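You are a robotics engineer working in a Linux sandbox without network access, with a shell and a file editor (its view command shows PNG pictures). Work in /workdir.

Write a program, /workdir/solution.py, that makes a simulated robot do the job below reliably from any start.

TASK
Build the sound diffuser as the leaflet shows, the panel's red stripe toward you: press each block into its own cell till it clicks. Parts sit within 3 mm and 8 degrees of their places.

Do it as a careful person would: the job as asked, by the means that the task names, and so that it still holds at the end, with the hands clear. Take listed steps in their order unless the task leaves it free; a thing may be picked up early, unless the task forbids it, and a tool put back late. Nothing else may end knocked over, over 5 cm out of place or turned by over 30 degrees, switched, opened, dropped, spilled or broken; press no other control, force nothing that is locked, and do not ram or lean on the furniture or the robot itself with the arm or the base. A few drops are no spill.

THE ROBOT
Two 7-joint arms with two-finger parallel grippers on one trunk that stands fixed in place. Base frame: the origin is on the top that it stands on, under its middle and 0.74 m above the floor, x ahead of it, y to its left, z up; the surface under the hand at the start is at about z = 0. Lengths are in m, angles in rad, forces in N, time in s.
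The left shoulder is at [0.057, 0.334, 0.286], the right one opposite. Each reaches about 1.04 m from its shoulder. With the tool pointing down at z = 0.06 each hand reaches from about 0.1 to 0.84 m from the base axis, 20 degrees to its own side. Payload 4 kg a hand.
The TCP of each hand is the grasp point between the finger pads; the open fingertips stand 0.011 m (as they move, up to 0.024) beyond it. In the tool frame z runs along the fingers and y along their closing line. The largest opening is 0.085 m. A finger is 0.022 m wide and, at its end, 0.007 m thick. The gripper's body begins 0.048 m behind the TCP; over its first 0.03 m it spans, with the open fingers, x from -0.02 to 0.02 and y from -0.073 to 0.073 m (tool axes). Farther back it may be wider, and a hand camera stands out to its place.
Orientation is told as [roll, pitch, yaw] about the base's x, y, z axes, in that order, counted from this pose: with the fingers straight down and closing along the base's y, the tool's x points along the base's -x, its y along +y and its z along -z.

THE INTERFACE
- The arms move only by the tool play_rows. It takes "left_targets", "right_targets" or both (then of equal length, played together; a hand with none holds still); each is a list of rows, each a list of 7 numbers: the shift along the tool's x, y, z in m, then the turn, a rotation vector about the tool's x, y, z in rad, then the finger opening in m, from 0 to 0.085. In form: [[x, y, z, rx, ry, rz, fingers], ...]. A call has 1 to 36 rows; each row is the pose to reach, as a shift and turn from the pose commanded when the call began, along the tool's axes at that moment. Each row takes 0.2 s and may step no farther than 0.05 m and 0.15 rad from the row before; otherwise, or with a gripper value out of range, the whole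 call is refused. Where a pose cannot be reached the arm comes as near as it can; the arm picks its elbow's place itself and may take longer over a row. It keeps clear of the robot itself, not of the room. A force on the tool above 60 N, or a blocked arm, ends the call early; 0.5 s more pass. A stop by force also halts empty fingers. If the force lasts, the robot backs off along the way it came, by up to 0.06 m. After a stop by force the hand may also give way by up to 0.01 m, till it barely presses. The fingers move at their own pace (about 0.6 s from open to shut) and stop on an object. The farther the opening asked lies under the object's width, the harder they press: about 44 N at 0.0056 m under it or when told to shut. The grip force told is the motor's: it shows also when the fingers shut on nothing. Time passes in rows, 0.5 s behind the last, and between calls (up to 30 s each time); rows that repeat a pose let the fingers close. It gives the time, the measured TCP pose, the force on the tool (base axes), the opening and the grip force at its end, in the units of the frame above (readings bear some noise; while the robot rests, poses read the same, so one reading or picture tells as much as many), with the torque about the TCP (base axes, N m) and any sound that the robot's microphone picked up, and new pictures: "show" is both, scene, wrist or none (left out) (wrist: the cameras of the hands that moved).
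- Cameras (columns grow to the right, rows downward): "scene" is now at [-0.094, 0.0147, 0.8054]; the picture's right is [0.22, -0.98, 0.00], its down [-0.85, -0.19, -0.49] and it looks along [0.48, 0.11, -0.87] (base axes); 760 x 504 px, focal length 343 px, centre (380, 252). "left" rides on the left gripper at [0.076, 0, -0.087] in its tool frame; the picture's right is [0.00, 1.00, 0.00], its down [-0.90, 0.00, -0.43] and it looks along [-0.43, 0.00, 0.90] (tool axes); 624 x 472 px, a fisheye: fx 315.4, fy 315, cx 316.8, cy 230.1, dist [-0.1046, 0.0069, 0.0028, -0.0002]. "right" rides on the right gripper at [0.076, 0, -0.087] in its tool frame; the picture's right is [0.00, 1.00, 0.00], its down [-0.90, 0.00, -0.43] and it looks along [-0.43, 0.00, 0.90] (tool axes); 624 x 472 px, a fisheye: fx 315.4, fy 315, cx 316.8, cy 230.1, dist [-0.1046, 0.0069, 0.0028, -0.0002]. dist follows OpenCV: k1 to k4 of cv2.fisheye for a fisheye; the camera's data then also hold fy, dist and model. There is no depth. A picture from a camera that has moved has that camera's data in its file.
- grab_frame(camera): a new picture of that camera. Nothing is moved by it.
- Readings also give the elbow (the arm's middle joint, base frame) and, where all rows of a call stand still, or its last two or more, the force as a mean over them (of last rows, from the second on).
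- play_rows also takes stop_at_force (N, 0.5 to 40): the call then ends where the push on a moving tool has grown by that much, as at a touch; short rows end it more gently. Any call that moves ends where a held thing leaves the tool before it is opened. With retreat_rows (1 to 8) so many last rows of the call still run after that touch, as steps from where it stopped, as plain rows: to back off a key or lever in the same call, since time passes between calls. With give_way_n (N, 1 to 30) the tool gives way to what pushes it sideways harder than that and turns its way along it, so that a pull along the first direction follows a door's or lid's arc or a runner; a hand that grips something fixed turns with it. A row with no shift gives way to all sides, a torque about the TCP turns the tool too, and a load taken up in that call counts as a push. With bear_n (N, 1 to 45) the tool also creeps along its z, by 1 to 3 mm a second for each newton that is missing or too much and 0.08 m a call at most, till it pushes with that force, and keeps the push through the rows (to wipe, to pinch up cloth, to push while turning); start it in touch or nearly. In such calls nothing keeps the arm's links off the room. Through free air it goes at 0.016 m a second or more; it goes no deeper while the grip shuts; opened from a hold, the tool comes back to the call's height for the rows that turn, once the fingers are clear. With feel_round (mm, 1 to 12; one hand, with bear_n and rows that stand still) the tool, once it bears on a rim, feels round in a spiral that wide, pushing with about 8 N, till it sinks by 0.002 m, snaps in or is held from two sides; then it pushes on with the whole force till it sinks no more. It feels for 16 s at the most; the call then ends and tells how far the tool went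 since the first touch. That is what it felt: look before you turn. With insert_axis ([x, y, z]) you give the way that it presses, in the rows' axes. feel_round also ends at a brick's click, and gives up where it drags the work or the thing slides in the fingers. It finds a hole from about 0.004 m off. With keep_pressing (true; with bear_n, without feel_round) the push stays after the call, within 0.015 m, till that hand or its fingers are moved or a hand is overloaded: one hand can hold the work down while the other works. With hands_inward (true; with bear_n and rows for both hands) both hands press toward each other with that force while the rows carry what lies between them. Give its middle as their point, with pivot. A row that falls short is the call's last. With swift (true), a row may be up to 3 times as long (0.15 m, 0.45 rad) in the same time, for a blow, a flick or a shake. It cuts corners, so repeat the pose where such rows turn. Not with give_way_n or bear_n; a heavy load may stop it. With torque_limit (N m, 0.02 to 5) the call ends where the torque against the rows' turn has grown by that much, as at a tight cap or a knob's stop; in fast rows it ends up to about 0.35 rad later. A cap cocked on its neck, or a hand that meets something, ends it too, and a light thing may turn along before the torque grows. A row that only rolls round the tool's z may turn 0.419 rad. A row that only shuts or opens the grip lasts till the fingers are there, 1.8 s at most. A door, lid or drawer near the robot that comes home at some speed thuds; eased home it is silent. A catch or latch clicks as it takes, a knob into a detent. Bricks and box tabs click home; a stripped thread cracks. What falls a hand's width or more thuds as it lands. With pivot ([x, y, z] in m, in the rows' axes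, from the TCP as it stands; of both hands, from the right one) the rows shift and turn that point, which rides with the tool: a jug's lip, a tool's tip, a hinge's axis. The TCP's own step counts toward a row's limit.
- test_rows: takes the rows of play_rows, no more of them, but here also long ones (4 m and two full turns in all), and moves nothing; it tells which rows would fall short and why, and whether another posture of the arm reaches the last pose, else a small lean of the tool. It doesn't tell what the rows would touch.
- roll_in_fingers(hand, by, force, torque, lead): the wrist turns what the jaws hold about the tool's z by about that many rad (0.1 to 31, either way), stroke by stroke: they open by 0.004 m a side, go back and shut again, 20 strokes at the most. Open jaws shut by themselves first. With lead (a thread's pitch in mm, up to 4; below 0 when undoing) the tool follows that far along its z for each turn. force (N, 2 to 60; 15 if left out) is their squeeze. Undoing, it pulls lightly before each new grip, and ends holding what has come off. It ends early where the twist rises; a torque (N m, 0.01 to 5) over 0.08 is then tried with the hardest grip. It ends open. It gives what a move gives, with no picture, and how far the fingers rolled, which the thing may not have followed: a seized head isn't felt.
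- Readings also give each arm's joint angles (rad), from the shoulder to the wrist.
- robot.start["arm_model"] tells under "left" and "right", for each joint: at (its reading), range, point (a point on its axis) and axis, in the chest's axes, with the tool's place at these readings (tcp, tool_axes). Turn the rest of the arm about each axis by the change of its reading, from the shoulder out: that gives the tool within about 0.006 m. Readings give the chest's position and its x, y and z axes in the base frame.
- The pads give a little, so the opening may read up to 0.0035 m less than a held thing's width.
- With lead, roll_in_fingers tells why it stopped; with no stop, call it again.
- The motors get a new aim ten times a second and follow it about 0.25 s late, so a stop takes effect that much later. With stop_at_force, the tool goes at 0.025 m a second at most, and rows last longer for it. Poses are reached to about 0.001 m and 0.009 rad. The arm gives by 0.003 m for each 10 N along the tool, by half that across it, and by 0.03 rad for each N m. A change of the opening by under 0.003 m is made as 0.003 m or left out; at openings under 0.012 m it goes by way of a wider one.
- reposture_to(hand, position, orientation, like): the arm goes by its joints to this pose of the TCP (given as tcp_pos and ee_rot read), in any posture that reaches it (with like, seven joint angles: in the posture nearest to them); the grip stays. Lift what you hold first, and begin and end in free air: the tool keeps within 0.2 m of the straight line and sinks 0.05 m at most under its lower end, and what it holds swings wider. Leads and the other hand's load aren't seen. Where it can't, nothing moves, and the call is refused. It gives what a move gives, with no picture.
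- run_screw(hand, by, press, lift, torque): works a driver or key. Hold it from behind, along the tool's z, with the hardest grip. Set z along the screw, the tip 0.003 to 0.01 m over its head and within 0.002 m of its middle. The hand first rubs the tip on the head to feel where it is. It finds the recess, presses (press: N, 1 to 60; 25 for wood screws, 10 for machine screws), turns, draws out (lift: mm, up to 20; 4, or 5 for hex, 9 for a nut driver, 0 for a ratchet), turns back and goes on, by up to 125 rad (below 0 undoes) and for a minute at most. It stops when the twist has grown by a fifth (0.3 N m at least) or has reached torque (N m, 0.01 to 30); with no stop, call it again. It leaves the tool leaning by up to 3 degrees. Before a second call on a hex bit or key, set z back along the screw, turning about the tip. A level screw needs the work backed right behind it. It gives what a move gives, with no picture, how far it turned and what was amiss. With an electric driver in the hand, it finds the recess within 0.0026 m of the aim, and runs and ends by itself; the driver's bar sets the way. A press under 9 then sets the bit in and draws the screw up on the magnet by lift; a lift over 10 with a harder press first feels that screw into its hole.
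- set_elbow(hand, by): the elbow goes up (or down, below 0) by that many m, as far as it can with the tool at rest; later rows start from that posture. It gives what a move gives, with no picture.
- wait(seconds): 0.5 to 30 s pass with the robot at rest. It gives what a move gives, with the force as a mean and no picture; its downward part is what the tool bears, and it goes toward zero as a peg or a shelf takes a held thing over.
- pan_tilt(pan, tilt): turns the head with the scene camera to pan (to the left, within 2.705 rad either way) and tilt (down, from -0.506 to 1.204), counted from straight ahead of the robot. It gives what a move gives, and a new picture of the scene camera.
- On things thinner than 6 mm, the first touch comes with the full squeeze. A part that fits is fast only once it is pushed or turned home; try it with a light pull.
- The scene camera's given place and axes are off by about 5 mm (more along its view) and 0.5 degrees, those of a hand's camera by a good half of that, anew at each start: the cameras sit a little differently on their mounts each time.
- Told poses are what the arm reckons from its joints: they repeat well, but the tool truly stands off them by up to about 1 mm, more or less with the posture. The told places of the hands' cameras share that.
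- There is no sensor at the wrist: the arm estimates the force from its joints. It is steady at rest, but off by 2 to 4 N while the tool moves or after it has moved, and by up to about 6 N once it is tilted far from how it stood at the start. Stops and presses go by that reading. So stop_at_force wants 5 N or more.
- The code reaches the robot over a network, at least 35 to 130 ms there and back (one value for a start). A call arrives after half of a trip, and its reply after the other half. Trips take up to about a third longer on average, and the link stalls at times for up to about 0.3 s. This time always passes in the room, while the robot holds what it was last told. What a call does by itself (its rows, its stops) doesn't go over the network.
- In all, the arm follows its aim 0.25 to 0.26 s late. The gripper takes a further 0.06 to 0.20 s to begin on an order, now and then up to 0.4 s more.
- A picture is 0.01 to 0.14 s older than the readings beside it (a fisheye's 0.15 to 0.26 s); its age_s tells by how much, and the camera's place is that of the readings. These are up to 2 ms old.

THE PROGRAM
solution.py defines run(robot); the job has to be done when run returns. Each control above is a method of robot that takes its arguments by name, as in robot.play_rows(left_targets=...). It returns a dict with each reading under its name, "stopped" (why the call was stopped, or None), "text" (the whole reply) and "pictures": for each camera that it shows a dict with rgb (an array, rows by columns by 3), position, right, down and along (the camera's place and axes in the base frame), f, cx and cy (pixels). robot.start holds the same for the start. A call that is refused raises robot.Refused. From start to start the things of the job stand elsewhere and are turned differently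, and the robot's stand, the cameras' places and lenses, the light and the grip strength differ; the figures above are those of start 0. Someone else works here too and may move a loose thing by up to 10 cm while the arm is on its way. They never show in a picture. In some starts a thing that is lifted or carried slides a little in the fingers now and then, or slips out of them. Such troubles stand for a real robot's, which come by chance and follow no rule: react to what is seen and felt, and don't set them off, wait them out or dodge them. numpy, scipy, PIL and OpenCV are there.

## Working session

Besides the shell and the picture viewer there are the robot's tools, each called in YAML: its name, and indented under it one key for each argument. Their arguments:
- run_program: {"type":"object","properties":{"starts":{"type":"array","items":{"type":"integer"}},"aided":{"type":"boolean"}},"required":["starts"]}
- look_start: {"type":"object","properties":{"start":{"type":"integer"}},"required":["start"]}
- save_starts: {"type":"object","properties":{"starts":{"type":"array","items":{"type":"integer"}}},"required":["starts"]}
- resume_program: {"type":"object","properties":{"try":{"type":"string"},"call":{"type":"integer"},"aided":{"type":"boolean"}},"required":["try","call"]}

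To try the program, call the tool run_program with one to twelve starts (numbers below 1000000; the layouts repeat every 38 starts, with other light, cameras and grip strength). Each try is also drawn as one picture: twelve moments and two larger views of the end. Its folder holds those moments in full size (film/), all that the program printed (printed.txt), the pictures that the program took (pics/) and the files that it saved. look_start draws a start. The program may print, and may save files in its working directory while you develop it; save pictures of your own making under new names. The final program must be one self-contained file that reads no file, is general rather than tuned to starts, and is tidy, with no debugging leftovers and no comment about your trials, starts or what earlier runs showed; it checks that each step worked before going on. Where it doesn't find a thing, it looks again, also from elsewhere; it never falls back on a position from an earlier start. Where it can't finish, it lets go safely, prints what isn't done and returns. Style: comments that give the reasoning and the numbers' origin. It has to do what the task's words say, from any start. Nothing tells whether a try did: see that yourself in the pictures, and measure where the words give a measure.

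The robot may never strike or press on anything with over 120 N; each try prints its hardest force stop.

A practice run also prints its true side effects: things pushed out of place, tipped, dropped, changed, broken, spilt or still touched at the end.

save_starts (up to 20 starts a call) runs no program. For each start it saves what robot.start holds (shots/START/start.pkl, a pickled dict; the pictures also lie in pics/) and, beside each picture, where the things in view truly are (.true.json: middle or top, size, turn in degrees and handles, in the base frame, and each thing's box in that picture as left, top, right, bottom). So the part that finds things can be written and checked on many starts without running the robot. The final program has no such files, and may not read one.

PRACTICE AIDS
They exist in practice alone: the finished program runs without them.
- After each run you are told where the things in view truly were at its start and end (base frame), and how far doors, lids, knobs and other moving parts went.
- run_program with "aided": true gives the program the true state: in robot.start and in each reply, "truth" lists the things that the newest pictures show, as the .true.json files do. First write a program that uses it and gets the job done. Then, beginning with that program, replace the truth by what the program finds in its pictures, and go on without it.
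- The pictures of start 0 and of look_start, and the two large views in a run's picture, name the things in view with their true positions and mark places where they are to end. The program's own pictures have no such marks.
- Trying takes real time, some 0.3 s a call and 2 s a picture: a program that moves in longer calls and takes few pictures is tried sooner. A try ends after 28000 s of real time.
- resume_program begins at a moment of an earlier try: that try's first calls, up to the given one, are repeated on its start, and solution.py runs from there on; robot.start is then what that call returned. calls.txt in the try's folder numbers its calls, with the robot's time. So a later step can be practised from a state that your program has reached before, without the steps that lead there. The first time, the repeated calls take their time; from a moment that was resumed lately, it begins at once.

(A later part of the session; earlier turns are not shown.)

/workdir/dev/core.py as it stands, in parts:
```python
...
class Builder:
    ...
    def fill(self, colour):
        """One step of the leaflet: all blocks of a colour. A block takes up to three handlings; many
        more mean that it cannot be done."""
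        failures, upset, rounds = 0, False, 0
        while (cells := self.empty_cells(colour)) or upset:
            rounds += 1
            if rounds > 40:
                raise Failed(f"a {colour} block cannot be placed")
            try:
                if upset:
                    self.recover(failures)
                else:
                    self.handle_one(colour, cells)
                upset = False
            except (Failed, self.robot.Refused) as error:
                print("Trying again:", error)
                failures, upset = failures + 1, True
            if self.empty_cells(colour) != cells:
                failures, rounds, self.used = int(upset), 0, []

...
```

run_program:
  starts: [55,56,57,58,59,60,61,62]
  aided: true

```text
start 55: the program ran to its end; ended at 1919 s after 844 calls; force stops 0; side effects: none; picture: runs/014_start55/film.png
truly, at the start (base frame, m): white diffuser block middle [0.135, 0.109, 0.024], turned -129.0 degrees; white diffuser block middle [0.116, -0.01, 0.024], turned 73.0 degrees; white diffuser block middle [0.171, 0.272, 0.015], turned 173.0 degrees; white diffuser block middle [0.517, 0.142, 0.021], turned 135.0 degrees; white diffuser block middle [0.765, 0.016, 0.024], turned 152.0 degrees; yellow diffuser block middle [0.615, 0.179, 0.019], turned 84.0 degrees; yellow diffuser block middle [0.173, 0.179, 0.019], turned -116.0 degrees; yellow diffuser block middle [0.245, 0.153, 0.024], turned 86.0 degrees; yellow diffuser block middle [0.702, 0.011, 0.028], turned 64.0 degrees; teal diffuser block middle [0.257, 0.064, 0.028], turned 169.0 degrees; teal diffuser block middle [0.719, 0.122, 0.028], turned 85.0 degrees; teal diffuser block middle [0.649, 0.107, 0.028], turned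 83.0 degrees; teal diffuser block middle [0.597, -0.1, 0.049], turned -178.0 degrees; brown diffuser block middle [0.105, -0.1, 0.062], turned -180.0 degrees; brown diffuser block middle [0.194, -0.135, 0.028], turned -123.0 degrees; brown diffuser block middle [0.658, -0.071, 0.028], turned -69.0 degrees
truly, at the end (base frame, m): white diffuser block middle [0.335, 0.012, 0.042], turned -90.0 degrees; white diffuser block middle [0.42, -0.072, 0.042], turned 90.0 degrees; white diffuser block middle [0.462, -0.03, 0.042], turned -180.0 degrees; white diffuser block middle [0.503, 0.012, 0.042], turned 91.0 degrees; white diffuser block middle [0.377, 0.054, 0.042], turned -179.0 degrees; yellow diffuser block middle [0.419, 0.012, 0.055], turned 91.0 degrees; yellow diffuser block middle [0.378, -0.03, 0.055], turned -180.0 degrees; yellow diffuser block middle [0.335, 0.054, 0.055], turned 1.0 degrees; yellow diffuser block middle [0.504, -0.072, 0.055], turned 91.0 degrees; teal diffuser block middle [0.378, -0.072, 0.067], turned 1.0 degrees; teal diffuser block middle [0.461, 0.012, 0.067], turned -180.0 degrees; teal diffuser block middle [0.503, 0.054, 0.067], turned 1.0 degrees; teal diffuser block middle [0.336, -0.03, 0.067], turned -180.0 degrees; brown diffuser block middle [0.504, -0.03, 0.08], turned -180.0 degrees; brown diffuser block middle [0.419, 0.054, 0.08], turned 0.0 degrees; brown diffuser block middle [0.377, 0.012, 0.08], turned -90.0 degrees
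[717]    REFUSED reposture_to it found no way there; nothing moved
[843] Done: every block is pressed home in its cell.

start 56: the program ran to its end; ended at 1859 s after 799 calls; force stops 0; side effects: none; picture: runs/014_start56/film.png
truly, at the start (base frame, m): white diffuser block middle [0.329, 0.181, 0.015], turned 129.0 degrees; white diffuser block middle [0.253, 0.108, 0.024], turned 114.0 degrees; white diffuser block middle [0.249, 0.223, 0.015], turned -158.0 degrees; white diffuser block middle [0.635, 0.151, 0.02], turned 26.0 degrees; white diffuser block middle [0.851, 0.0, 0.015], turned 104.0 degrees; yellow diffuser block middle [0.529, 0.148, 0.024], turned 90.0 degrees; yellow diffuser block middle [0.153, 0.053, 0.028], turned 128.0 degrees; yellow diffuser block middle [0.241, 0.005, 0.028], turned 35.0 degrees; yellow diffuser block middle [0.732, 0.143, 0.026], turned 90.0 degrees; teal diffuser block middle [0.137, 0.128, 0.028], turned 80.0 degrees; teal diffuser block middle [0.579, -0.02, 0.028], turned 149.0 degrees; teal diffuser block middle [0.803, 0.081, 0.024], turned 0.0 degrees; teal diffuser block middle [0.337, -0.191, 0.019], turned 106.0 degrees; brown diffuser block middle [0.11, -0.137, 0.028], turned -82.0 degrees; brown diffuser block middle [0.265, -0.072, 0.028], turned 111.0 degrees; brown diffuser block middle [0.454, 0.145, 0.026], turned 90.0 degrees
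truly, at the end (base frame, m): white diffuser block middle [0.377, 0.053, 0.042], turned 90.0 degrees; white diffuser block middle [0.335, 0.011, 0.042], turned 91.0 degrees; white diffuser block middle [0.461, -0.031, 0.042], turned -180.0 degrees; white diffuser block middle [0.503, 0.011, 0.042], turned -1.0 degrees; white diffuser block middle [0.419, -0.073, 0.042], turned 90.0 degrees; yellow diffuser block middle [0.503, -0.073, 0.055], turned 90.0 degrees; yellow diffuser block middle [0.419, 0.011, 0.055], turned 0.0 degrees; yellow diffuser block middle [0.377, -0.031, 0.055], turned 0.0 degrees; yellow diffuser block middle [0.335, 0.053, 0.055], turned 1.0 degrees; teal diffuser block middle [0.461, 0.011, 0.067], turned 90.0 degrees; teal diffuser block middle [0.335, -0.031, 0.067], turned -90.0 degrees; teal diffuser block middle [0.503, 0.053, 0.067], turned -89.0 degrees; teal diffuser block middle [0.377, -0.073, 0.067], turned 0.0 degrees; brown diffuser block middle [0.419, 0.053, 0.08], turned 1.0 degrees; brown diffuser block middle [0.461, -0.073, 0.08], turned 90.0 degrees; brown diffuser block middle [0.377, 0.011, 0.08], turned 0.0 degrees
[799] Done: every block is pressed home in its cell.

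start 57: the program ran to its end; ended at 1603 s after 724 calls; force stops 0; side effects: none; picture: runs/014_start57/film.png
truly, at the start (base frame, m): white diffuser block middle [0.274, 0.212, 0.015], turned 89.0 degrees; white diffuser block middle [0.263, -0.006, 0.024], turned 113.0 degrees; white diffuser block middle [0.144, 0.114, 0.024], turned 69.0 degrees; white diffuser block middle [0.559, 0.123, 0.024], turned -23.0 degrees; white diffuser block middle [0.735, 0.114, 0.024], turned 21.0 degrees; yellow diffuser block middle [0.819, 0.009, 0.019], turned -106.0 degrees; yellow diffuser block middle [0.067, 0.169, 0.019], turned -11.0 degrees; yellow diffuser block middle [0.326, 0.145, 0.025], turned 90.0 degrees; yellow diffuser block middle [0.647, 0.159, 0.023], turned 115.0 degrees; teal diffuser block middle [0.124, 0.051, 0.028], turned 103.0 degrees; teal diffuser block middle [0.708, -0.009, 0.028], turned -172.0 degrees; teal diffuser block middle [0.814, 0.07, 0.019], turned -29.0 degrees; teal diffuser block middle [0.379, -0.196, 0.019], turned -71.0 degrees; brown diffuser block middle [0.054, -0.125, 0.026], turned -180.0 degrees; brown diffuser block middle [0.157, -0.163, 0.026], turned -94.0 degrees; brown diffuser block middle [0.47, 0.147, 0.024], turned 90.0 degrees
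truly, at the end (base frame, m): white diffuser block middle [0.377, 0.053, 0.042], turned 90.0 degrees; white diffuser block middle [0.42, -0.073, 0.042], turned 90.0 degrees; white diffuser block middle [0.335, 0.011, 0.042], turned 90.0 degrees; white diffuser block middle [0.503, 0.012, 0.042], turned 1.0 degrees; white diffuser block middle [0.462, -0.031, 0.042], turned 1.0 degrees; yellow diffuser block middle [0.378, -0.031, 0.055], turned 90.0 degrees; yellow diffuser block middle [0.504, -0.072, 0.055], turned -89.0 degrees; yellow diffuser block middle [0.335, 0.053, 0.055], turned 91.0 degrees; yellow diffuser block middle [0.419, 0.011, 0.055], turned 91.0 degrees; teal diffuser block middle [0.336, -0.031, 0.067], turned 91.0 degrees; teal diffuser block middle [0.378, -0.073, 0.067], turned -89.0 degrees; teal diffuser block middle [0.503, 0.054, 0.067], turned -180.0 degrees; teal diffuser block middle [0.461, 0.011, 0.067], turned 90.0 degrees; brown diffuser block middle [0.504, -0.03, 0.08], turned 0.0 degrees; brown diffuser block middle [0.462, -0.073, 0.08], turned -90.0 degrees; brown diffuser block middle [0.377, 0.011, 0.08], turned 90.0 degrees
[497]    REFUSED reposture_to it found no way there; nothing moved
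[723] Done: every block is pressed home in its cell.

start 58: the program ran to its end; ended at 1969 s after 860 calls; force stops 0; side effects: none; picture: runs/014_start58/film.png
truly, at the start (base frame, m): white diffuser block middle [0.115, 0.111, 0.024], turned 159.0 degrees; white diffuser block middle [0.179, -0.018, 0.024], turned -99.0 degrees; white diffuser block middle [0.347, 0.195, 0.015], turned 30.0 degrees; white diffuser block middle [0.739, 0.093, 0.024], turned -12.0 degrees; white diffuser block middle [0.534, 0.185, 0.015], turned 89.0 degrees; yellow diffuser block middle [0.81, 0.144, 0.019], turned 57.0 degrees; yellow diffuser block middle [0.273, 0.124, 0.028], turned 100.0 degrees; yellow diffuser block middle [0.196, 0.11, 0.028], turned 67.0 degrees; yellow diffuser block middle [0.671, 0.022, 0.028], turned -75.0 degrees; teal diffuser block middle [0.179, 0.172, 0.019], turned 15.0 degrees; teal diffuser block middle [0.604, 0.034, 0.028], turned -42.0 degrees; teal diffuser block middle [0.796, -0.018, 0.025], turned 0.0 degrees; teal diffuser block middle [0.361, -0.182, 0.024], turned -90.0 degrees; brown diffuser block middle [0.105, -0.1, 0.062], turned -180.0 degrees; brown diffuser block middle [0.189, -0.147, 0.028], turned -77.0 degrees; brown diffuser block middle [0.695, -0.076, 0.028], turned -72.0 degrees
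truly, at the end (base frame, m): white diffuser block middle [0.378, 0.054, 0.042], turned 180.0 degrees; white diffuser block middle [0.336, 0.012, 0.042], turned -90.0 degrees; white diffuser block middle [0.419, -0.072, 0.042], turned 180.0 degrees; white diffuser block middle [0.462, -0.031, 0.042], turned 0.0 degrees; white diffuser block middle [0.504, 0.011, 0.042], turned 89.0 degrees; yellow diffuser block middle [0.42, 0.012, 0.055], turned 0.0 degrees; yellow diffuser block middle [0.336, 0.054, 0.055], turned 0.0 degrees; yellow diffuser block middle [0.378, -0.03, 0.055], turned 180.0 degrees; yellow diffuser block middle [0.503, -0.073, 0.055], turned -90.0 degrees; teal diffuser block middle [0.377, -0.072, 0.067], turned -1.0 degrees; teal diffuser block middle [0.462, 0.011, 0.067], turned 0.0 degrees; teal diffuser block middle [0.504, 0.053, 0.067], turned -180.0 degrees; teal diffuser block middle [0.336, -0.03, 0.067], turned -1.0 degrees; brown diffuser block middle [0.378, 0.012, 0.08], turned 180.0 degrees; brown diffuser block middle [0.504, -0.031, 0.08], turned 0.0 degrees; brown diffuser block middle [0.42, 0.054, 0.08], turned 89.0 degrees
[860] Done: every block is pressed home in its cell.

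start 59: the program ran to its end; ended at 1986 s after 868 calls; force stops 0; side effects: none; picture: runs/014_start59/film.png
truly, at the start (base frame, m): white diffuser block middle [0.104, 0.107, 0.024], turned -142.0 degrees; white diffuser block middle [0.204, 0.204, 0.015], turned -90.0 degrees; white diffuser block middle [0.195, 0.124, 0.024], turned -114.0 degrees; white diffuser block middle [0.613, -0.03, 0.024], turned -61.0 degrees; white diffuser block middle [0.819, 0.151, 0.015], turned 136.0 degrees; yellow diffuser block middle [0.801, 0.041, 0.019], turned -121.0 degrees; yellow diffuser block middle [0.285, 0.177, 0.019], turned -71.0 degrees; yellow diffuser block middle [0.189, 0.034, 0.028], turned -61.0 degrees; yellow diffuser block middle [0.519, 0.144, 0.025], turned 90.0 degrees; teal diffuser block middle [0.11, 0.043, 0.028], turned -140.0 degrees; teal diffuser block middle [0.64, 0.169, 0.019], turned 159.0 degrees; teal diffuser block middle [0.726, 0.034, 0.028], turned 128.0 degrees; teal diffuser block middle [0.597, -0.1, 0.049], turned -178.0 degrees; brown diffuser block middle [0.114, -0.057, 0.028], turned -97.0 degrees; brown diffuser block middle [0.192, -0.066, 0.028], turned -96.0 degrees; brown diffuser block middle [0.666, -0.1, 0.062], turned -179.0 degrees
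truly, at the end (base frame, m): white diffuser block middle [0.421, -0.073, 0.042], turned -89.0 degrees; white diffuser block middle [0.378, 0.052, 0.042], turned -89.0 degrees; white diffuser block middle [0.337, 0.01, 0.042], turned -89.0 degrees; white diffuser block middle [0.505, 0.011, 0.042], turned -89.0 degrees; white diffuser block middle [0.463, -0.031, 0.042], turned 90.0 degrees; yellow diffuser block middle [0.379, -0.032, 0.055], turned 90.0 degrees; yellow diffuser block middle [0.336, 0.052, 0.055], turned -90.0 degrees; yellow diffuser block middle [0.505, -0.073, 0.055], turned -180.0 degrees; yellow diffuser block middle [0.421, 0.011, 0.055], turned 90.0 degrees; teal diffuser block middle [0.337, -0.032, 0.067], turned 90.0 degrees; teal diffuser block middle [0.379, -0.074, 0.067], turned 91.0 degrees; teal diffuser block middle [0.504, 0.053, 0.067], turned -89.0 degrees; teal diffuser block middle [0.463, 0.011, 0.067], turned -179.0 degrees; brown diffuser block middle [0.42, 0.053, 0.08], turned 0.0 degrees; brown diffuser block middle [0.379, 0.01, 0.08], turned 90.0 degrees; brown diffuser block middle [0.505, -0.031, 0.08], turned -179.0 degrees
[868] Done: every block is pressed home in its cell.

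start 60: the program ran to its end; ended at 1794 s after 773 calls; force stops 0; side effects: none; picture: runs/014_start60/film.png
truly, at the start (base frame, m): white diffuser block middle [0.161, 0.056, 0.024], turned 99.0 degrees; white diffuser block middle [0.376, 0.235, 0.015], turned -85.0 degrees; white diffuser block middle [0.172, -0.009, 0.024], turned -173.0 degrees; white diffuser block middle [0.692, 0.262, 0.015], turned -97.0 degrees; white diffuser block middle [0.767, 0.034, 0.024], turned 108.0 degrees; yellow diffuser block middle [0.78, 0.112, 0.026], turned 2.0 degrees; yellow diffuser block middle [0.251, 0.087, 0.028], turned -92.0 degrees; yellow diffuser block middle [0.243, -0.01, 0.037], turned -180.0 degrees; yellow diffuser block middle [0.669, 0.049, 0.028], turned 102.0 degrees; teal diffuser block middle [0.185, 0.178, 0.019], turned -2.0 degrees; teal diffuser block middle [0.701, 0.144, 0.025], turned 90.0 degrees; teal diffuser block middle [0.626, 0.153, 0.025], turned 90.0 degrees; teal diffuser block middle [0.364, -0.183, 0.024], turned -90.0 degrees; brown diffuser block middle [0.1, -0.12, 0.028], turned -153.0 degrees; brown diffuser block middle [0.194, -0.071, 0.028], turned -104.0 degrees; brown diffuser block middle [0.666, -0.079, 0.028], turned -57.0 degrees
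truly, at the end (base frame, m): white diffuser block middle [0.335, 0.011, 0.042], turned 90.0 degrees; white diffuser block middle [0.378, 0.053, 0.042], turned -91.0 degrees; white diffuser block middle [0.419, -0.074, 0.042], turned 180.0 degrees; white diffuser block middle [0.461, -0.032, 0.042], turned 90.0 degrees; yellow diffuser block middle [0.419, 0.01, 0.055], turned 180.0 degrees; yellow diffuser block middle [0.377, -0.031, 0.055], turned -90.0 degrees; yellow diffuser block middle [0.336, 0.053, 0.055], turned 180.0 degrees; yellow diffuser block middle [0.503, -0.074, 0.055], turned 90.0 degrees; teal diffuser block middle [0.461, 0.01, 0.067], turned -90.0 degrees; teal diffuser block middle [0.504, 0.052, 0.067], turned 0.0 degrees; teal diffuser block middle [0.377, -0.073, 0.067], turned -1.0 degrees; teal diffuser block middle [0.335, -0.031, 0.067], turned 0.0 degrees; brown diffuser block middle [0.461, -0.074, 0.08], turned -90.0 degrees; brown diffuser block middle [0.42, 0.052, 0.08], turned 0.0 degrees; brown diffuser block middle [0.377, 0.011, 0.08], turned -1.0 degrees; brown diffuser block middle [0.503, -0.032, 0.08], turned 179.0 degrees
[773] Done: every block is pressed home in its cell.

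start 61: the program ran to its end; ended at 1955 s after 870 calls; force stops 0; side effects: none; picture: runs/014_start61/film.png
truly, at the start (base frame, m): white diffuser block middle [0.26, 0.018, 0.024], turned -94.0 degrees; white diffuser block middle [0.113, 0.12, 0.024], turned 161.0 degrees; white diffuser block middle [0.109, 0.047, 0.024], turned -81.0 degrees; white diffuser block middle [0.64, 0.007, 0.024], turned -122.0 degrees; white diffuser block middle [0.575, -0.032, 0.024], turned -77.0 degrees; yellow diffuser block middle [0.579, 0.115, 0.028], turned 43.0 degrees; yellow diffuser block middle [0.126, -0.009, 0.028], turned -38.0 degrees; yellow diffuser block middle [0.318, 0.147, 0.025], turned 90.0 degrees; yellow diffuser block middle [0.81, 0.068, 0.019], turned 175.0 degrees; teal diffuser block middle [0.182, 0.155, 0.019], turned -177.0 degrees; teal diffuser block middle [0.82, -0.038, 0.019], turned -145.0 degrees; teal diffuser block middle [0.712, 0.155, 0.019], turned 81.0 degrees; teal diffuser block middle [0.413, -0.176, 0.024], turned -90.0 degrees; brown diffuser block middle [0.098, -0.112, 0.028], turned -171.0 degrees; brown diffuser block middle [0.262, -0.063, 0.028], turned -105.0 degrees; brown diffuser block middle [0.666, -0.1, 0.062], turned -179.0 degrees
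truly, at the end (base frame, m): white diffuser block middle [0.338, 0.011, 0.042], turned -90.0 degrees; white diffuser block middle [0.38, 0.053, 0.042], turned 180.0 degrees; white diffuser block middle [0.422, -0.073, 0.042], turned -90.0 degrees; white diffuser block middle [0.464, -0.031, 0.042], turned -90.0 degrees; yellow diffuser block middle [0.422, 0.011, 0.055], turned -90.0 degrees; yellow diffuser block middle [0.338, 0.053, 0.055], turned 0.0 degrees; yellow diffuser block middle [0.506, -0.073, 0.055], turned 0.0 degrees; yellow diffuser block middle [0.38, -0.031, 0.055], turned 180.0 degrees; teal diffuser block middle [0.506, 0.053, 0.067], turned -180.0 degrees; teal diffuser block middle [0.38, -0.073, 0.067], turned 90.0 degrees; teal diffuser block middle [0.464, 0.011, 0.067], turned 90.0 degrees; teal diffuser block middle [0.338, -0.031, 0.067], turned 0.0 degrees; brown diffuser block middle [0.422, 0.053, 0.08], turned 0.0 degrees; brown diffuser block middle [0.506, -0.031, 0.08], turned 90.0 degrees; brown diffuser block middle [0.38, 0.011, 0.08], turned 180.0 degrees; brown diffuser block middle [0.464, -0.073, 0.08], turned 180.0 degrees
[870] Done: every block is pressed home in its cell.

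start 62: the program ran to its end; ended at 1721 s after 805 calls; force stops 0; side effects: none; picture: runs/014_start62/film.png
truly, at the start (base frame, m): white diffuser block middle [0.181, 0.05, 0.024], turned -41.0 degrees; white diffuser block middle [0.151, 0.253, 0.015], turned -73.0 degrees; white diffuser block middle [0.221, 0.149, 0.02], turned -147.0 degrees; white diffuser block middle [0.653, 0.138, 0.022], turned -71.0 degrees; white diffuser block middle [0.746, 0.185, 0.015], turned -68.0 degrees; yellow diffuser block middle [0.548, 0.126, 0.028], turned 94.0 degrees; yellow diffuser block middle [0.141, 0.127, 0.028], turned 97.0 degrees; yellow diffuser block middle [0.243, -0.01, 0.037], turned -180.0 degrees; yellow diffuser block middle [0.682, -0.04, 0.028], turned -73.0 degrees; teal diffuser block middle [0.377, 0.154, 0.024], turned 77.0 degrees; teal diffuser block middle [0.599, 0.028, 0.028], turned -119.0 degrees; teal diffuser block middle [0.656, 0.068, 0.028], turned -20.0 degrees; teal diffuser block middle [0.606, -0.11, 0.028], turned -68.0 degrees; brown diffuser block middle [0.105, -0.163, 0.026], turned -90.0 degrees; brown diffuser block middle [0.252, -0.093, 0.028], turned -69.0 degrees; brown diffuser block middle [0.666, -0.1, 0.062], turned -179.0 degrees
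truly, at the end (base frame, m): white diffuser block middle [0.335, 0.01, 0.042], turned 1.0 degrees; white diffuser block middle [0.42, -0.073, 0.042], turned 0.0 degrees; white diffuser block middle [0.377, 0.052, 0.042], turned -180.0 degrees; white diffuser block middle [0.503, 0.011, 0.042], turned -90.0 degrees; white diffuser block middle [0.461, -0.031, 0.042], turned -90.0 degrees; yellow diffuser block middle [0.419, 0.011, 0.055], turned 90.0 degrees; yellow diffuser block middle [0.504, -0.073, 0.055], turned -90.0 degrees; yellow diffuser block middle [0.335, 0.052, 0.055], turned -179.0 degrees; yellow diffuser block middle [0.377, -0.032, 0.055], turned 90.0 degrees; teal diffuser block middle [0.503, 0.053, 0.067], turned 90.0 degrees; teal diffuser block middle [0.461, 0.011, 0.067], turned 90.0 degrees; teal diffuser block middle [0.335, -0.032, 0.067], turned 1.0 degrees; teal diffuser block middle [0.378, -0.074, 0.067], turned -89.0 degrees; brown diffuser block middle [0.377, 0.01, 0.08], turned 90.0 degrees; brown diffuser block middle [0.462, -0.073, 0.08], turned 90.0 degrees; brown diffuser block middle [0.503, -0.031, 0.08], turned -179.0 degrees
[805] Done: every block is pressed home in its cell.
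```

```bash
cd /workdir; cat /tmp/fake.out; for s in 55 56 57 58 59 60 61 62; do echo "== $s"; grep -E "!!|TEST DROP|round |FIT NONE|survey|reposture|end;" runs/014_start$s/log.txt | sed 's/array//g; s/  */ /g; s/Trying again: //' | cut -c1-170; done
```

```text
Trying again: no white block is in sight and in reach
View left out: no way for the left arm
Trying again: no white block is in sight and in reach
View left out: no way for the left arm
Trying again: no white block is in sight and in reach
View left out: no way for the left arm
Trying again: no white block is in sight and in reach
View left out: no way for the left arm
Trying again: no white block is in sight and in reach
View left out: no way for the left arm
Trying again: no white block is in sight and in reach
View left out: no way for the left arm
Trying again: no white block is in sight and in reach
View left out: no way for the left arm
Trying again: no white block is in sight and in reach
View left out: no way for the left arm
Trying again: no white block is in sight and in reach
View left out: no way for the left arm
Trying again: no white block is in sight and in reach
View left out: no way for the left arm
Trying again: no white block is in sight and in reach
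View left out: no way for the left arm
Trying again: no white block is in sight and in reach
View left out: no way for the left arm
Trying again: no white block is in sight and in reach
View left out: no way for the left arm
Trying again: no white block is in sight and in reach
View left out: no way for the left arm
Trying again: no white block is in sight and in reach
STOP a white block cannot be placed
0 seated 4 takes 15 parks 35 pics 220 rep 1 elb 30 calls 416 t 1240 cpu 97
STOP a yellow block cannot be placed
1 seated 8 takes 51 parks 6 pics 158 rep 2 elb 16 calls 555 t 1235 cpu 319
Trying again: no white block is in sight and in reach
View left out: no way for the right arm
Trying again: no white block is in sight and in reach
View left out: no way for the left arm
Trying again: no white block is in sight and in reach
View left out: no way for the left arm
Trying again: no white block is in sight and in reach
View left out: no way for the left arm
Trying again: no white block is in sight and in reach
View left out: no way for the left arm
Trying again: no white block is in sight and in reach
View left out: no way for the left arm
Trying again: no white block is in sight and in reach
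View left out: no way for the left arm
Trying again: no white block is in sight and in reach
View left out: no way for the left arm
Trying again: no white block is in sight and in reach
View left out: no way for the left arm
Trying again: no white block is in sight and in reach
View left out: no way for the left arm
Trying again: no white block is in sight and in reach
View left out: no way for the left arm
Trying again: no white block is in sight and in reach
View left out: no way for the left arm
Trying again: no white block is in sight and in reach
View left out: no way for the left arm
Trying again: no white block is in sight and in reach
View left out: no way for the left arm
Trying again: no white block is in sight and in reach
View left out: no way for the left arm
Trying again: no white block is in sight and in reach
View left out: no way for the left arm
Trying again: no white block is in sight and in reach
View left out: no way for the left arm
Trying again: no white block is in sight and in reach
View left out: no way for the left arm
STOP a white block cannot be placed
2 seated 3 takes 7 parks 44 pics 230 rep 5 elb 33 calls 377 t 1333 cpu 163
STOP a yellow block cannot be placed
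3 seated 6 takes 48 parks 5 pics 178 rep 3 elb 13 calls 555 t 1221 cpu 656
Trying again: no white block is in sight and in reach
View left out: no way for the left arm
Trying again: no white block is in sight and in reach
View left out: no way for the left arm
Trying again: no white block is in sight and in reach
View left out: no way for the left arm
Trying again: no white block is in sight and in reach
View left out: no way for the left arm
Trying again: no white block is in sight and in reach
View left out: no way for the left arm
Trying again: no white block is in sight and in reach
View left out: no way for the left arm
Trying again: no white block is in sight and in reach
STOP a white block cannot be placed
4 seated 4 takes 6 parks 17 pics 90 rep 1 elb 12 calls 179 t 554 cpu 73
Trying again: no white block is in sight and in reach
View left out: no way for the left arm
Trying again: no white block is in sight and in reach
View left out: no way for the left arm
Trying again: no white block is in sight and in reach
View left out: no way for the left arm
Trying again: no white block is in sight and in reach
View left out: no way for the left arm
Trying again: no white block is in sight and in reach
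View left out: no way for the left arm
Trying again: no white block is in sight and in reach
View left out: no way for the left arm
Trying again: no white block is in sight and in reach
View left out: no way for the left arm
Trying again: no white block is in sight and in reach
View left out: no way for the left arm
Trying again: no white block is in sight and in reach
View left out: no way for the left arm
Trying again: no white block is in sight and in reach
View left out: no way for the left arm
Trying again: no white block is in sight and in reach
View left out: no way for the left arm
Trying again: no white block is in sight and in reach
View left out: no way for the left arm
Trying again: no white block is in sight and in reach
View left out: no way for the left arm
Trying again: no white block is in sight and in reach
View left out: no way for the left arm
Trying again: no white block is in sight and in reach
View left out: no way for the left arm
Trying again: no white block is in sight and in reach
View left out: no way for the left arm
Trying again: no white block is in sight and in reach
View left out: no way for the left arm
Trying again: no white block is in sight and in reach
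View left out: no way for the left arm
Trying again: no white block is in sight and in reach
View left out: no way for the left arm
STOP a white block cannot be placed
5 seated 3 takes 5 parks 45 pics 234 rep 2 elb 30 calls 363 t 1263 cpu 147
Trying again: no white block is in sight and in reach
View left out: no way for the left arm
Trying again: no white block is in sight and in reach
View left out: no way for the left arm
Trying again: no white block is in sight and in reach
View left out: no way for the left arm
Trying again: no white block is in sight and in reach
View left out: no way for the left arm
Trying again: no white block is in sight and in reach
STOP a white block cannot be placed
6 seated 3 takes 14 parks 13 pics 93 rep 2 elb 16 calls 232 t 645 cpu 209
Trying again: no white block is in sight and in reach
View left out: no way for the left arm
Trying again: no white block is in sight and in reach
View left out: no way for the left arm
Trying again: no white block is in sight and in reach
View left out: no way for the left arm
Trying again: no white block is in sight and in reach
View left out: no way for the left arm
Trying again: no white block is in sight and in reach
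View left out: no way for the left arm
Trying again: no white block is in sight and in reach
View left out: no way for the left arm
Trying again: no white block is in sight and in reach
STOP a white block cannot be placed
7 seated 4 takes 6 parks 17 pics 91 rep 2 elb 12 calls 177 t 551 cpu 65
Trying again: no white block is in sight and in reach
View left out: no way for the left arm
Trying again: no white block is in sight and in reach
View left out: no way for the left arm
Trying again: no white block is in sight and in reach
View left out: no way for the left arm
Trying again: no white block is in sight and in reach
View left out: no way for the left arm
Trying again: no white block is in sight and in reach
View left out: no way for the left arm
Trying again: no white block is in sight and in reach
View left out: no way for the left arm
Trying again: no white block is in sight and in reach
STOP a white block cannot be placed
8 seated 3 takes 5 parks 17 pics 89 rep 2 elb 12 calls 166 t 539 cpu 123
Trying again: no white block is in sight and in reach
View left out: no way for the left arm
Trying again: no white block is in sight and in reach
View left out: no way for the left arm
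Trying again: no white block is in sight and in reach
View left out: no way for the left arm
Trying again: no white block is in sight and in reach
View left out: no way for the left arm
Trying again: no white block is in sight and in reach
View left out: no way for the left arm
Trying again: no white block is in sight and in reach
View left out: no way for the left arm
Trying again: no white block is in sight and in reach
View left out: no way for the left arm
Trying again: no white block is in sight and in reach
View left out: no way for the left arm
Trying again: no white block is in sight and in reach
View left out: no way for the left arm
Trying again: no white block is in sight and in reach
View left out: no way for the left arm
Trying again: no white block is in sight and in reach
View left out: no way for the left arm
Trying again: no white block is in sight and in reach
View left out: no way for the left arm
Trying again: no white block is in sight and in reach
View left out: no way for the left arm
Trying again: no white block is in sight and in reach
View left out: no way for the left arm
Trying again: no white block is in sight and in reach
View left out: no way for the left arm
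Trying again: no white block is in sight and in reach
View left out: no way for the left arm
Trying again: no white block is in sight and in reach
View left out: no way for the left arm
Trying again: no white block is in sight and in reach
View left out: no way for the left arm
Trying again: no white block is in sight and in reach
View left out: no way for the left arm
Trying again: no white block is in sight and in reach
STOP a white block cannot be placed
9 seated 4 takes 5 parks 46 pics 234 rep 3 elb 31 calls 368 t 1292 cpu 63
Trying again: no white block is in sight and in reach
View left out: no way for the left arm
Trying again: no white block is in sight and in reach
View left out: no way for the left arm
Trying again: no white block is in sight and in reach
View left out: no way for the left arm
Trying again: no white block is in sight and in reach
View left out: no way for the left arm
Trying again: no white block is in sight and in reach
STOP a white block cannot be placed
10 seated 3 takes 18 parks 14 pics 103 rep 3 elb 22 calls 275 t 759 cpu 193
Trying again: no white block is in sight and in reach
View left out: no way for the left arm
Trying again: no white block is in sight and in reach
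View left out: no way for the left arm
Trying again: no white block is in sight and in reach
View left out: no way for the left arm
Trying again: no white block is in sight and in reach
View left out: no way for the left arm
Trying again: no white block is in sight and in reach
View left out: no way for the left arm
Trying again: no white block is in sight and in reach
View left out: no way for the left arm
Trying again: no white block is in sight and in reach
View left out: no way for the left arm
Trying again: no white block is in sight and in reach
View left out: no way for the left arm
Trying again: no white block is in sight and in reach
View left out: no way for the left arm
Trying again: no white block is in sight and in reach
View left out: no way for the left arm
Trying again: no white block is in sight and in reach
View left out: no way for the left arm
Trying again: no white block is in sight and in reach
View left out: no way for the left arm
Trying again: no white block is in sight and in reach
View left out: no way for the left arm
Trying again: no white block is in sight and in reach
View left out: no way for the left arm
Trying again: no white block is in sight and in reach
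View left out: no way for the left arm
Trying again: no white block is in sight and in reach
View left out: no way for the left arm
STOP a white block cannot be placed
11 seated 3 takes 11 parks 39 pics 222 rep 1 elb 33 calls 389 t 1251 cpu 185
Trying again: no white block is in sight and in reach
View left out: no way for the left arm
Trying again: no white block is in sight and in reach
View left out: no way for the left arm
Trying again: no white block is in sight and in reach
View left out: no way for the left arm
Trying again: no white block is in sight and in reach
View left out: no way for the left arm
Trying again: no white block is in sight and in reach
STOP a white block cannot be placed
12 seated 2 takes 33 parks 15 pics 161 rep 2 elb 14 calls 463 t 1106 cpu 345
Trying again: no white block is in sight and in reach
View left out: no way for the right arm
Trying again: no white block is in sight and in reach
View left out: no way for the left arm
Trying again: no white block is in sight and in reach
View left out: no way for the left arm
Trying again: no white block is in sight and in reach
View left out: no way for the left arm
Trying again: no white block is in sight and in reach
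View left out: no way for the left arm
Trying again: no white block is in sight and in reach
View left out: no way for the left arm
Trying again: no white block is in sight and in reach
View left out: no way for the left arm
Trying again: no white block is in sight and in reach
View left out: no way for the left arm
Trying again: no white block is in sight and in reach
View left out: no way for the left arm
Trying again: no white block is in sight and in reach
View left out: no way for the left arm
Trying again: no white block is in sight and in reach
View left out: no way for the left arm
Trying again: no white block is in sight and in reach
View left out: no way for the left arm
Trying again: no white block is in sight and in reach
View left out: no way for the left arm
Trying again: no white block is in sight and in reach
View left out: no way for the left arm
Trying again: no white block is in sight and in reach
View left out: no way for the left arm
Trying again: no white block is in sight and in reach
View left out: no way for the left arm
Trying again: no white block is in sight and in reach
View left out: no way for the left arm
Trying again: no white block is in sight and in reach
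View left out: no way for the left arm
Trying again: no white block is in sight and in reach
View left out: no way for the left arm
STOP a white block cannot be placed
13 seated 3 takes 5 parks 47 pics 233 rep 2 elb 29 calls 367 t 1276 cpu 129
Trying again: no white block is in sight and in reach
View left out: no way for the left arm
Trying again: no white block is in sight and in reach
View left out: no way for the left arm
Trying again: no white block is in sight and in reach
View left out: no way for the left arm
Trying again: no white block is in sight and in reach
View left out: no way for the left arm
Trying again: no white block is in sight and in reach
STOP a white block cannot be placed
< truncated lines 318-400 >
... is in sight and in reach
View left out: no way for the left arm
Trying again: no white block is in sight and in reach
View left out: no way for the left arm
Trying again: no white block is in sight and in reach
View left out: no way for the left arm
Trying again: no white block is in sight and in reach
View left out: no way for the left arm
Trying again: no white block is in sight and in reach
View left out: no way for the left arm
Trying again: no white block is in sight and in reach
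STOP a white block cannot be placed
19 seated 4 takes 5 parks 16 pics 86 rep 2 elb 14 calls 171 t 546 cpu 90
Trying again: no white block is in sight and in reach
View left out: no way for the left arm
Trying again: no white block is in sight and in reach
View left out: no way for the left arm
Trying again: no white block is in sight and in reach
View left out: no way for the left arm
Trying again: no white block is in sight and in reach
View left out: no way for the left arm
Trying again: no white block is in sight and in reach
View left out: no way for the left arm
Trying again: no white block is in sight and in reach
View left out: no way for the left arm
Trying again: no white block is in sight and in reach
View left out: no way for the left arm
Trying again: no white block is in sight and in reach
View left out: no way for the left arm
Trying again: no white block is in sight and in reach
View left out: no way for the left arm
Trying again: no white block is in sight and in reach
View left out: == 55
[3 11] reposture_to r [ 320. -500. 320.4] F [-0.8 -0.5 -0.8] w 85.1 g 0 None
[39 88] survey 1 plan True [5, 4, 4, 4] cpu 42
[58 164] reposture_to r [ 319.8 -500.6 319.4] F [ 0.4 0.2 -0.4] w 84.7 g 0 None
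[116 281] !! the white block is no longer there
[145 357] TEST DROP white [397.3 -65.4 108.9]
[147 360] !! test drop
[156 377] !! View left out: no way for the left arm
[158 383] round 3 [('white', ([413. , -68.2, 54. ]), ([ 0. , -0.2, 1. ]), 0, 'tilt 0')] [5, 4, 4, 4]
[255 612] !! no way for the right arm
[264 669] reposture_to r [ 320. -499.3 320.2] F [ 0.8 -0.5 -0.8] w 85.1 g 0 None
[286 715] TEST DROP yellow [333.4 52.7 124.6]
[288 717] !! test drop
[297 734] !! View left out: no way for the left arm
[299 740] round 3 [('yellow', ([331.7, 60.3, 66.3]), ([-1.3, -0.7, 0.3]), 58, 'tilt 59')] [5, 4, 4, 4]
[363 883] reposture_to l [320. 500.6 320.2] F [-0.7 -1.4 -2.4] w 85.1 g 0 None
[385 929] TEST DROP teal [477.2 -1.3 152.1]
[387 932] !! test drop
[392 942] !! View left out: no way for the right arm
[392 942] !! View left out: no way for the right arm
[395 950] round 2 [('teal', ([462.1, 45.6, 66.5]), ([-1.9, 0.6, 0.5]), 88, 'tilt 93')] [5, 4, 4, 4]
[518 1223] reposture_to r [ 320. -499.6 319.7] F [-0.3 -0.2 -1. ] w 85.1 g 0 None
[583 1351] TEST DROP brown [298.5 -19.2 206.2]
[585 1354] !! test drop
[590 1361] !! View left out: no way for the right arm
[592 1367] round 3 [] [5, 4, 4, 4]
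[717 1646] !! REFUSED reposture_to it found no way there; nothing moved
[717 1646] !! it found no way there; nothing moved
[720 1658] reposture_to r [ 320.3 -499.9 319.8] F [ 0.8 -0.6 0. ] w 85.1 g 0 None
[772 1767] load FIT NONE shift [0. 0. 0.] turn 0.0 err [ 1.1 -2. 0.7] w 38.1 head 7.4 tilt 0
[843 1919] !! Done: every block is pressed home in its cell.
[843 1919] end; cpu 211 wall 2996
== 56
[3 12] reposture_to r [ 320. -499.8 319.5] F [-0.5 0.9 1. ] w 85.3 g 0 None
[6 23] reposture_to l [319.9 499.7 319.7] F [0.3 0.6 1.2] w 85.3 g 0 None
[41 93] survey 1 plan True [2, 4, 4, 4] cpu 85
[58 159] survey 2 plan True [5, 4, 5, 4] cpu 105
[65 198] TEST DROP white [336.6 9.2 69.8]
[67 200] !! test drop
[75 214] !! View left out: no way for the right arm
[77 220] round 3 [('white', ([336.5, 9.6, 43. ]), ([ 0.5, -1.4, -1. ]), 0, 'tilt 0')] [5, 4, 5, 4]
[225 597] TEST DROP yellow [420.1 8.6 124.2]
[227 599] !! test drop
[234 610] !! View left out: no way for the right arm
[236 616] round 3 [('yellow', ([380.5, -16.9, 58. ]), ([ 0.5, -1.9, 1. ]), 90, 'tilt 90')] [5, 4, 4, 4]
[313 794] reposture_to r [ 320. -499.9 320. ] F [-0.6 -0.2 0.8] w 84.8 g 0 None
[409 996] TEST DROP teal [505. 51.9 136. ]
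[411 999] !! test drop
[418 1010] !! View left out: no way for the left arm
[420 1016] round 3 [('teal', ([449.7, 80.1, 58. ]), ([-0.3, -0.9, 1. ]), 90, 'tilt 90')] [5, 4, 5, 4]
[530 1267] reposture_to l [319.9 499.8 319.9] F [ 0. 0.2 -0.9] w 85.3 g 0 None
[558 1342] reposture_to r [ 320.3 -500.2 320.2] F [-0.1 0.1 0.9] w 85.3 g 0 None
[619 1478] reposture_to r [ 320.2 -500.5 319.7] F [-0.6 0.3 1.5] w 85.3 g 0 None
[669 1581] TEST DROP brown [429.7 88.7 180.7]
[671 1584] !! test drop
[689 1630] reposture_to l [320.2 499.7 319.9] F [-0.6 -0.3 -1.3] w 85.3 g 0 None
[799 1859] !! Done: every block is pressed home in its cell.
[799 1859] end; cpu 245 wall 3147
== 57
[3 12] reposture_to r [ 320.1 -499.8 320.2] F [ 0.2 0.2 -0.5] w 85.1 g 0 None
[6 23] reposture_to l [320. 499.6 320. ] F [ 0. 0. -0.7] w 85.1 g 0 None
[40 91] survey 1 plan True [5, 4, 4, 4] cpu 84
[47 138] TEST DROP white [337.1 11.9 69.2]
[49 140] !! test drop
[56 153] !! View left out: no way for the right arm
[58 159] round 3 [('white', ([333.8, 8.3, 49. ]), ([-0.2, -0.7, 1. ]), 14, 'tilt 15')] [5, 4, 4, 4]
[79 238] reposture_to r [ 319.7 -500.4 319.8] F [ 0. -0.2 0.6] w 84.8 g 0 None
[233 554] TEST DROP yellow [537.2 -1.2 116.9]
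[235 557] !! test drop
[363 835] TEST DROP teal [533.6 85.2 130.6]
[365 838] !! test drop
[372 849] !! View left out: no way for the left arm
[374 855] round 3 [('teal', ([445. , 52.1, 58. ]), ([ 0. , -0.9, 1. ]), 90, 'tilt 90')] [5, 4, 4, 4]
[497 1125] !! REFUSED reposture_to it found no way there; nothing moved
[497 1125] !! it found no way there; nothing moved
[501 1133] reposture_to l [319.9 499.6 320.5] F [ 0.2 0.3 -2.1] w 85.1 g 0 None
[606 1363] reposture_to l [320.1 499.8 319.7] F [ 0.9 -0.5 -2.5] w 85.1 g 0 None
[723 1603] !! Done: every block is pressed home in its cell.
[723 1603] end; cpu 212 wall 2650
== 58
[3 11] reposture_to r [ 319.5 -499.9 320.2] F [-1.4 1.2 0.8] w 85.3 g 0 None
[6 22] reposture_to l [319.7 500. 319.6] F [ 0.8 -0.3 0.8] w 85.3 g 0 None
[40 91] survey 1 plan True [5, 4, 4, 4] cpu 67
[61 161] TEST DROP white [370.6 86.9 86.5]
[63 164] !! test drop
[85 222] reposture_to r [ 319.9 -499.8 319.5] F [-1.5 3.1 1. ] w 84.7 g 0 None
[135 330] !! the block slipped out of the fingers
[155 368] !! the block did not click, so it is upside down
[163 383] !! View left out: no way for the left arm
[165 389] round 3 [('white', ([419.8, -73.8, 41.3]), ([-0.2, -0.8, -0.7]), 2, 'tilt 180')] [7, 3, 4, 4]
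[245 618] TEST DROP yellow [352.1 88.4 138.9]
[247 621] !! test drop
[295 710] !! the block did not click, so it is upside down
[300 719] !! View left out: no way for the left arm
[300 719] !! View left out: no way for the left arm
[303 728] round 2 [('yellow', ([419.7, 11.8, 54.9]), ([ 0.7, 0.8, -0.1]), 6, 'tilt 180')] [5, 4, 4, 4]
[323 770] !! the block did not click, so it is upside down
[331 786] !! View left out: no way for the left arm
[331 786] !! View left out: no way for the left arm
[334 795] round 2 [('yellow', ([503.6, -74.4, 55.5]), ([-0.4, -1.4, 0.5]), 0, 'tilt 180')] [5, 4, 4, 4]
[341 810] !! the block slipped out of the fingers
[348 826] !! View left out: no way for the left arm
[348 826] !! View left out: no way for the left arm
[351 834] round 2 [('yellow', ([470.5, -73.9, 54.3]), ([ 0.5, -0.9, 0.3]), 70, 'tilt 69')] [5, 4, 4, 4]
[368 869] survey 2 plan True [5, 4, 4, 4] cpu 249
[399 951] reposture_to r [ 320.2 -499.4 319.8] F [-0.6 2.3 0. ] w 85.3 g 0 None
[405 966] !! the block slipped out of the fingers
[469 1112] reposture_to r [ 319.7 -500.4 319.8] F [ 1.3 2.9 -1.9] w 85.3 g 0 None
[573 1339] !! the block slipped out of the fingers
[644 1483] TEST DROP teal [505. 52.6 161.9]
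[646 1485] !! test drop
[652 1498] !! View left out: no way for the left arm
[654 1504] round 3 [('teal', ([482.1, 50.4, 58. ]), ([-0.9, -0.6, 1. ]), 90, 'tilt 90')] [5, 4, 4, 4]
[714 1652] reposture_to l [319.7 500.2 319.9] F [-0.5 0.5 0. ] w 85.3 g 0 None
[778 1784] TEST DROP brown [419.8 53. 200.3]
[780 1787] !! test drop
[784 1796] !! View left out: no way for the left arm
[784 1796] !! View left out: no way for the left arm
[787 1805] round 2 [('brown', ([420.4, 51.9, 81.5]), ([ 0.4, -0.1, 0.5]), 2, 'tilt 0')] [5, 4, 4, 4]
[811 1869] load FIT NONE shift [0. 0. 0.] turn 0.0 err [ 1.4 1.1 -0.8] w 38.0 head 5.7 tilt 0
[860 1969] !! Done: every block is pressed home in its cell.
[860 1969] end; cpu 351 wall 3320
== 59
[3 12] reposture_to r [ 320.2 -499.8 319.9] F [ 0.5 0.1 -0.2] w 85.2 g 0 None
[6 23] reposture_to l [320. 499.6 319.9] F [ 2. -0.3 -0.6] w 85.2 g 0 None
[40 91] survey 1 plan True [4, 4, 4, 4] cpu 41
[57 156] survey 2 plan True [4, 4, 4, 4] cpu 56
[76 210] survey 3 plan True [5, 4, 4, 4] cpu 66
[83 235] TEST DROP white [337.6 10.3 68.7]
[85 238] !! test drop
[92 247] !! View left out: no way for the right arm
[94 253] round 3 [('white', ([336.2, 10. , 46.8]), ([ 0.2, -1. , -0.2]), 19, 'tilt 19')] [5, 4, 4, 4]
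[186 471] reposture_to r [ 319.5 -500.1 319.8] F [-2.1 0.7 0.1] w 84.8 g 0 None
[209 523] TEST DROP yellow [365.3 80.5 138.7]
[211 526] !! test drop
[352 820] reposture_to l [320.1 499.6 319.9] F [1.9 0.2 0. ] w 85.2 g 0 None
[461 1073] reposture_to r [ 320.3 -499.5 319.4] F [-1.1 -0.2 -0.4] w 85.2 g 0 None
[482 1115] TEST DROP teal [505.1 52.2 162.3]
[484 1118] !! test drop
[487 1121] !! View left out: no way for the left arm
[487 1121] !! View left out: no way for the left arm
[490 1129] round 2 [('teal', ([439.7, 76.4, 58. ]), ([-0.3, -0.6, 1. ]), 90, 'tilt 90')] [5, 4, 4, 4]
[677 1564] reposture_to l [320.1 500.1 320. ] F [ 1.6 -1.2 -0.8] w 85.2 g 0 None
[733 1683] TEST DROP brown [422. 51.9 198.7]
[735 1685] !! test drop
[739 1694] !! View left out: no way for the left arm
[739 1694] !! View left out: no way for the left arm
[742 1703] round 2 [('brown', ([431.4, 130. , 41.6]), ([ 0.4, -0. , 2.6]), 66, 'tilt 115')] [5, 4, 4, 4]
[836 1912] reposture_to l [320.3 500.4 320. ] F [ 1.1 1.2 -0.8] w 84.8 g 0 None
[851 1951] reposture_to l [320.2 500.1 320.1] F [2. 0.7 0.8] w 85.2 g 0 None
[868 1986] !! Done: every block is pressed home in its cell.
[868 1986] end; cpu 204 wall 3220
== 60
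[3 12] reposture_to r [ 320.2 -499.5 319.8] F [-1.1 -1.3 -2.1] w 85.3 g 0 None
[6 23] reposture_to l [319.8 499.8 319.6] F [ 0.6 -0.5 -1.4] w 85.3 g 0 None
[41 92] survey 1 plan True [5, 4, 4, 4] cpu 97
[48 137] TEST DROP white [379.9 54.2 68.1]
[50 139] !! test drop
[57 150] !! View left out: no way for the right arm
[59 156] round 3 [('white', ([380. , 54.8, 43. ]), ([ 2. , 1.8, -1. ]), 0, 'tilt 0')] [5, 4, 4, 4]
[94 265] reposture_to r [ 319.9 -499.4 320.2] F [-0.5 -0.2 -1.2] w 85.3 g 0 None
[202 492] TEST DROP yellow [422.4 11.8 123.6]
[204 494] !! test drop
[211 506] !! View left out: no way for the left arm
[213 512] round 3 [('yellow', ([422. , 12.9, 57.5]), ([1. , 0.9, 1.5]), 2, 'tilt 0')] [5, 4, 4, 4]
[236 618] !! no yellow block is in sight and in reach
[270 698] reposture_to l [320.5 500.1 319.5] F [-0.9 -1. 0.5] w 85.3 g 0 None
[290 739] !! no yellow block is in sight and in reach
[299 756] !! no yellow block is in sight and in reach
[412 996] TEST DROP teal [318.3 -7.9 168.6]
[414 999] !! test drop
[581 1362] reposture_to r [ 319.5 -499.8 319.8] F [-0.2 -0.5 -1.8] w 85.3 g 0 None
[698 1629] reposture_to r [ 319.3 -499.9 320. ] F [-0.7 -0.2 0.7] w 84.7 g 0 None
[735 1709] TEST DROP brown [524.7 3.9 207. ]
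[737 1712] !! test drop
[773 1794] !! Done: every block is pressed home in its cell.
[773 1794] end; cpu 366 wall 3261
== 61
[3 11] reposture_to r [ 320.4 -500.2 320.3] F [-1.8 -0.1 -2.2] w 85.1 g 0 None
[6 22] reposture_to l [319.8 499.6 319.9] F [ 0. -0.3 0.4] w 85.1 g 0 None
[40 91] survey 1 plan True [5, 4, 4, 4] cpu 61
[47 137] TEST DROP white [505.2 9. 68.5]
[49 139] !! test drop
[56 150] !! View left out: no way for the right arm
[58 156] round 3 [('white', ([506.5, 11. , 50.4]), ([ 1.5, -3. , 0.4]), 18, 'tilt 19')] [5, 4, 4, 4]
[62 182] !! the white block is no longer there
[69 228] !! View left out: no way for the left arm
[69 228] !! View left out: no way for the left arm
[72 237] round 2 [('white', ([504.8, 12. , 51. ]), ([-0.2, -2. , 1. ]), 20, 'tilt 19')] [5, 4, 4, 4]
[140 412] reposture_to r [ 320.2 -500. 319.8] F [-0.9 0.6 -1.2] w 84.7 g 0 None
[270 679] reposture_to r [ 320.2 -499.8 320.4] F [-0.5 -1.9 -0.5] w 85.1 g 0 None
[364 866] TEST DROP yellow [336.6 84.6 141.1]
[366 869] !! test drop
[414 970] reposture_to r [ 319.8 -499.9 320.1] F [ 0.4 0.7 -0.3] w 85.1 g 0 None
[552 1256] TEST DROP teal [505.2 51.2 160.6]
[554 1258] !! test drop
[559 1266] !! View left out: no way for the left arm
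[561 1272] round 3 [('teal', ([483.6, 59.3, 58. ]), ([-0.4, -1.7, 1. ]), 90, 'tilt 90')] [5, 4, 4, 4]
[706 1588] TEST DROP brown [505.3 -33.5 174.3]
[708 1590] !! test drop
[711 1596] !! View left out: no way for the right arm
[711 1596] !! View left out: no way for the right arm
[714 1605] round 2 [('brown', ([490.4, -34.4, 76. ]), ([ 0.4, -2.4, 0. ]), 46, 'tilt 46')] [5, 4, 4, 4]
[722 1634] load FIT NONE shift [0. 0. 0.] turn 0.0 err [-4.3 -2. 3.4] w 38.5 head 1.3 tilt 36
[748 1694] reposture_to r [ 320.4 -500.4 319.6] F [-1.7 0. -1.4] w 85.1 g 0 None
[836 1884] reposture_to r [ 320.4 -499.5 320.4] F [-0.4 1. -0.7] w 85.1 g 0 None
[870 1955] !! Done: every block is pressed home in its cell.
[870 1955] end; cpu 272 wall 3302
== 62
[3 11] reposture_to r [ 320.2 -500.4 320.2] F [-1.1 -0.1 -0.4] w 85.2 g 0 None
[6 22] reposture_to l [320. 499.7 320.2] F [ 0.3 -0.3 -0.3] w 85.2 g 0 None
[41 91] survey 1 plan True [4, 4, 4, 4] cpu 108
[58 156] survey 2 plan True [5, 4, 5, 4] cpu 128
[172 403] TEST DROP yellow [334.2 52.1 98.7]
[174 406] !! test drop
[179 413] !! View left out: no way for the left arm
[179 413] !! View left out: no way for the left arm
[182 421] round 2 [('yellow', ([337.5, 60.8, 62.6]), ([-1.5, -0.2, -0.4]), 22, 'tilt 23')] [5, 4, 5, 4]
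[213 488] reposture_to l [319.9 500.1 319.8] F [ 0.3 -0.5 -1.6] w 85.2 g 0 None
[247 567] reposture_to l [320.2 499.9 320. ] F [ 0.2 0.1 -1.6] w 85.2 g 0 None
[320 719] reposture_to l [320.1 500. 319.9] F [ 1.3 0.8 -0.8] w 85.2 g 0 None
[444 977] TEST DROP teal [466.1 49. 167.2]
[446 979] !! test drop
[451 987] !! View left out: no way for the left arm
[453 993] round 3 [('teal', ([462.4, 6.8, 75. ]), ([-1.6, -1.2, 0. ]), 33, 'tilt 33')] [5, 4, 5, 4]
[684 1460] TEST DROP brown [461.1 -73.3 198.9]
[686 1463] !! test drop
[690 1472] !! View left out: no way for the left arm
[690 1472] !! View left out: no way for the left arm
[693 1480] round 2 [('brown', ([460.4, -73.3, 80.5]), ([-1.6, -0.3, -0.5]), 0, 'tilt 0')] [5, 4, 4, 4]
[755 1613] reposture_to l [320.5 499.9 319.9] F [-0.6 -1. -1.7] w 85.2 g 0 None
[772 1654] reposture_to l [320.2 499.5 319.8] F [ 0.5 -1.1 -1.8] w 85.2 g 0 None
[805 1721] !! Done: every block is pressed home in its cell.
[805 1721] end; cpu 241 wall 2883
```

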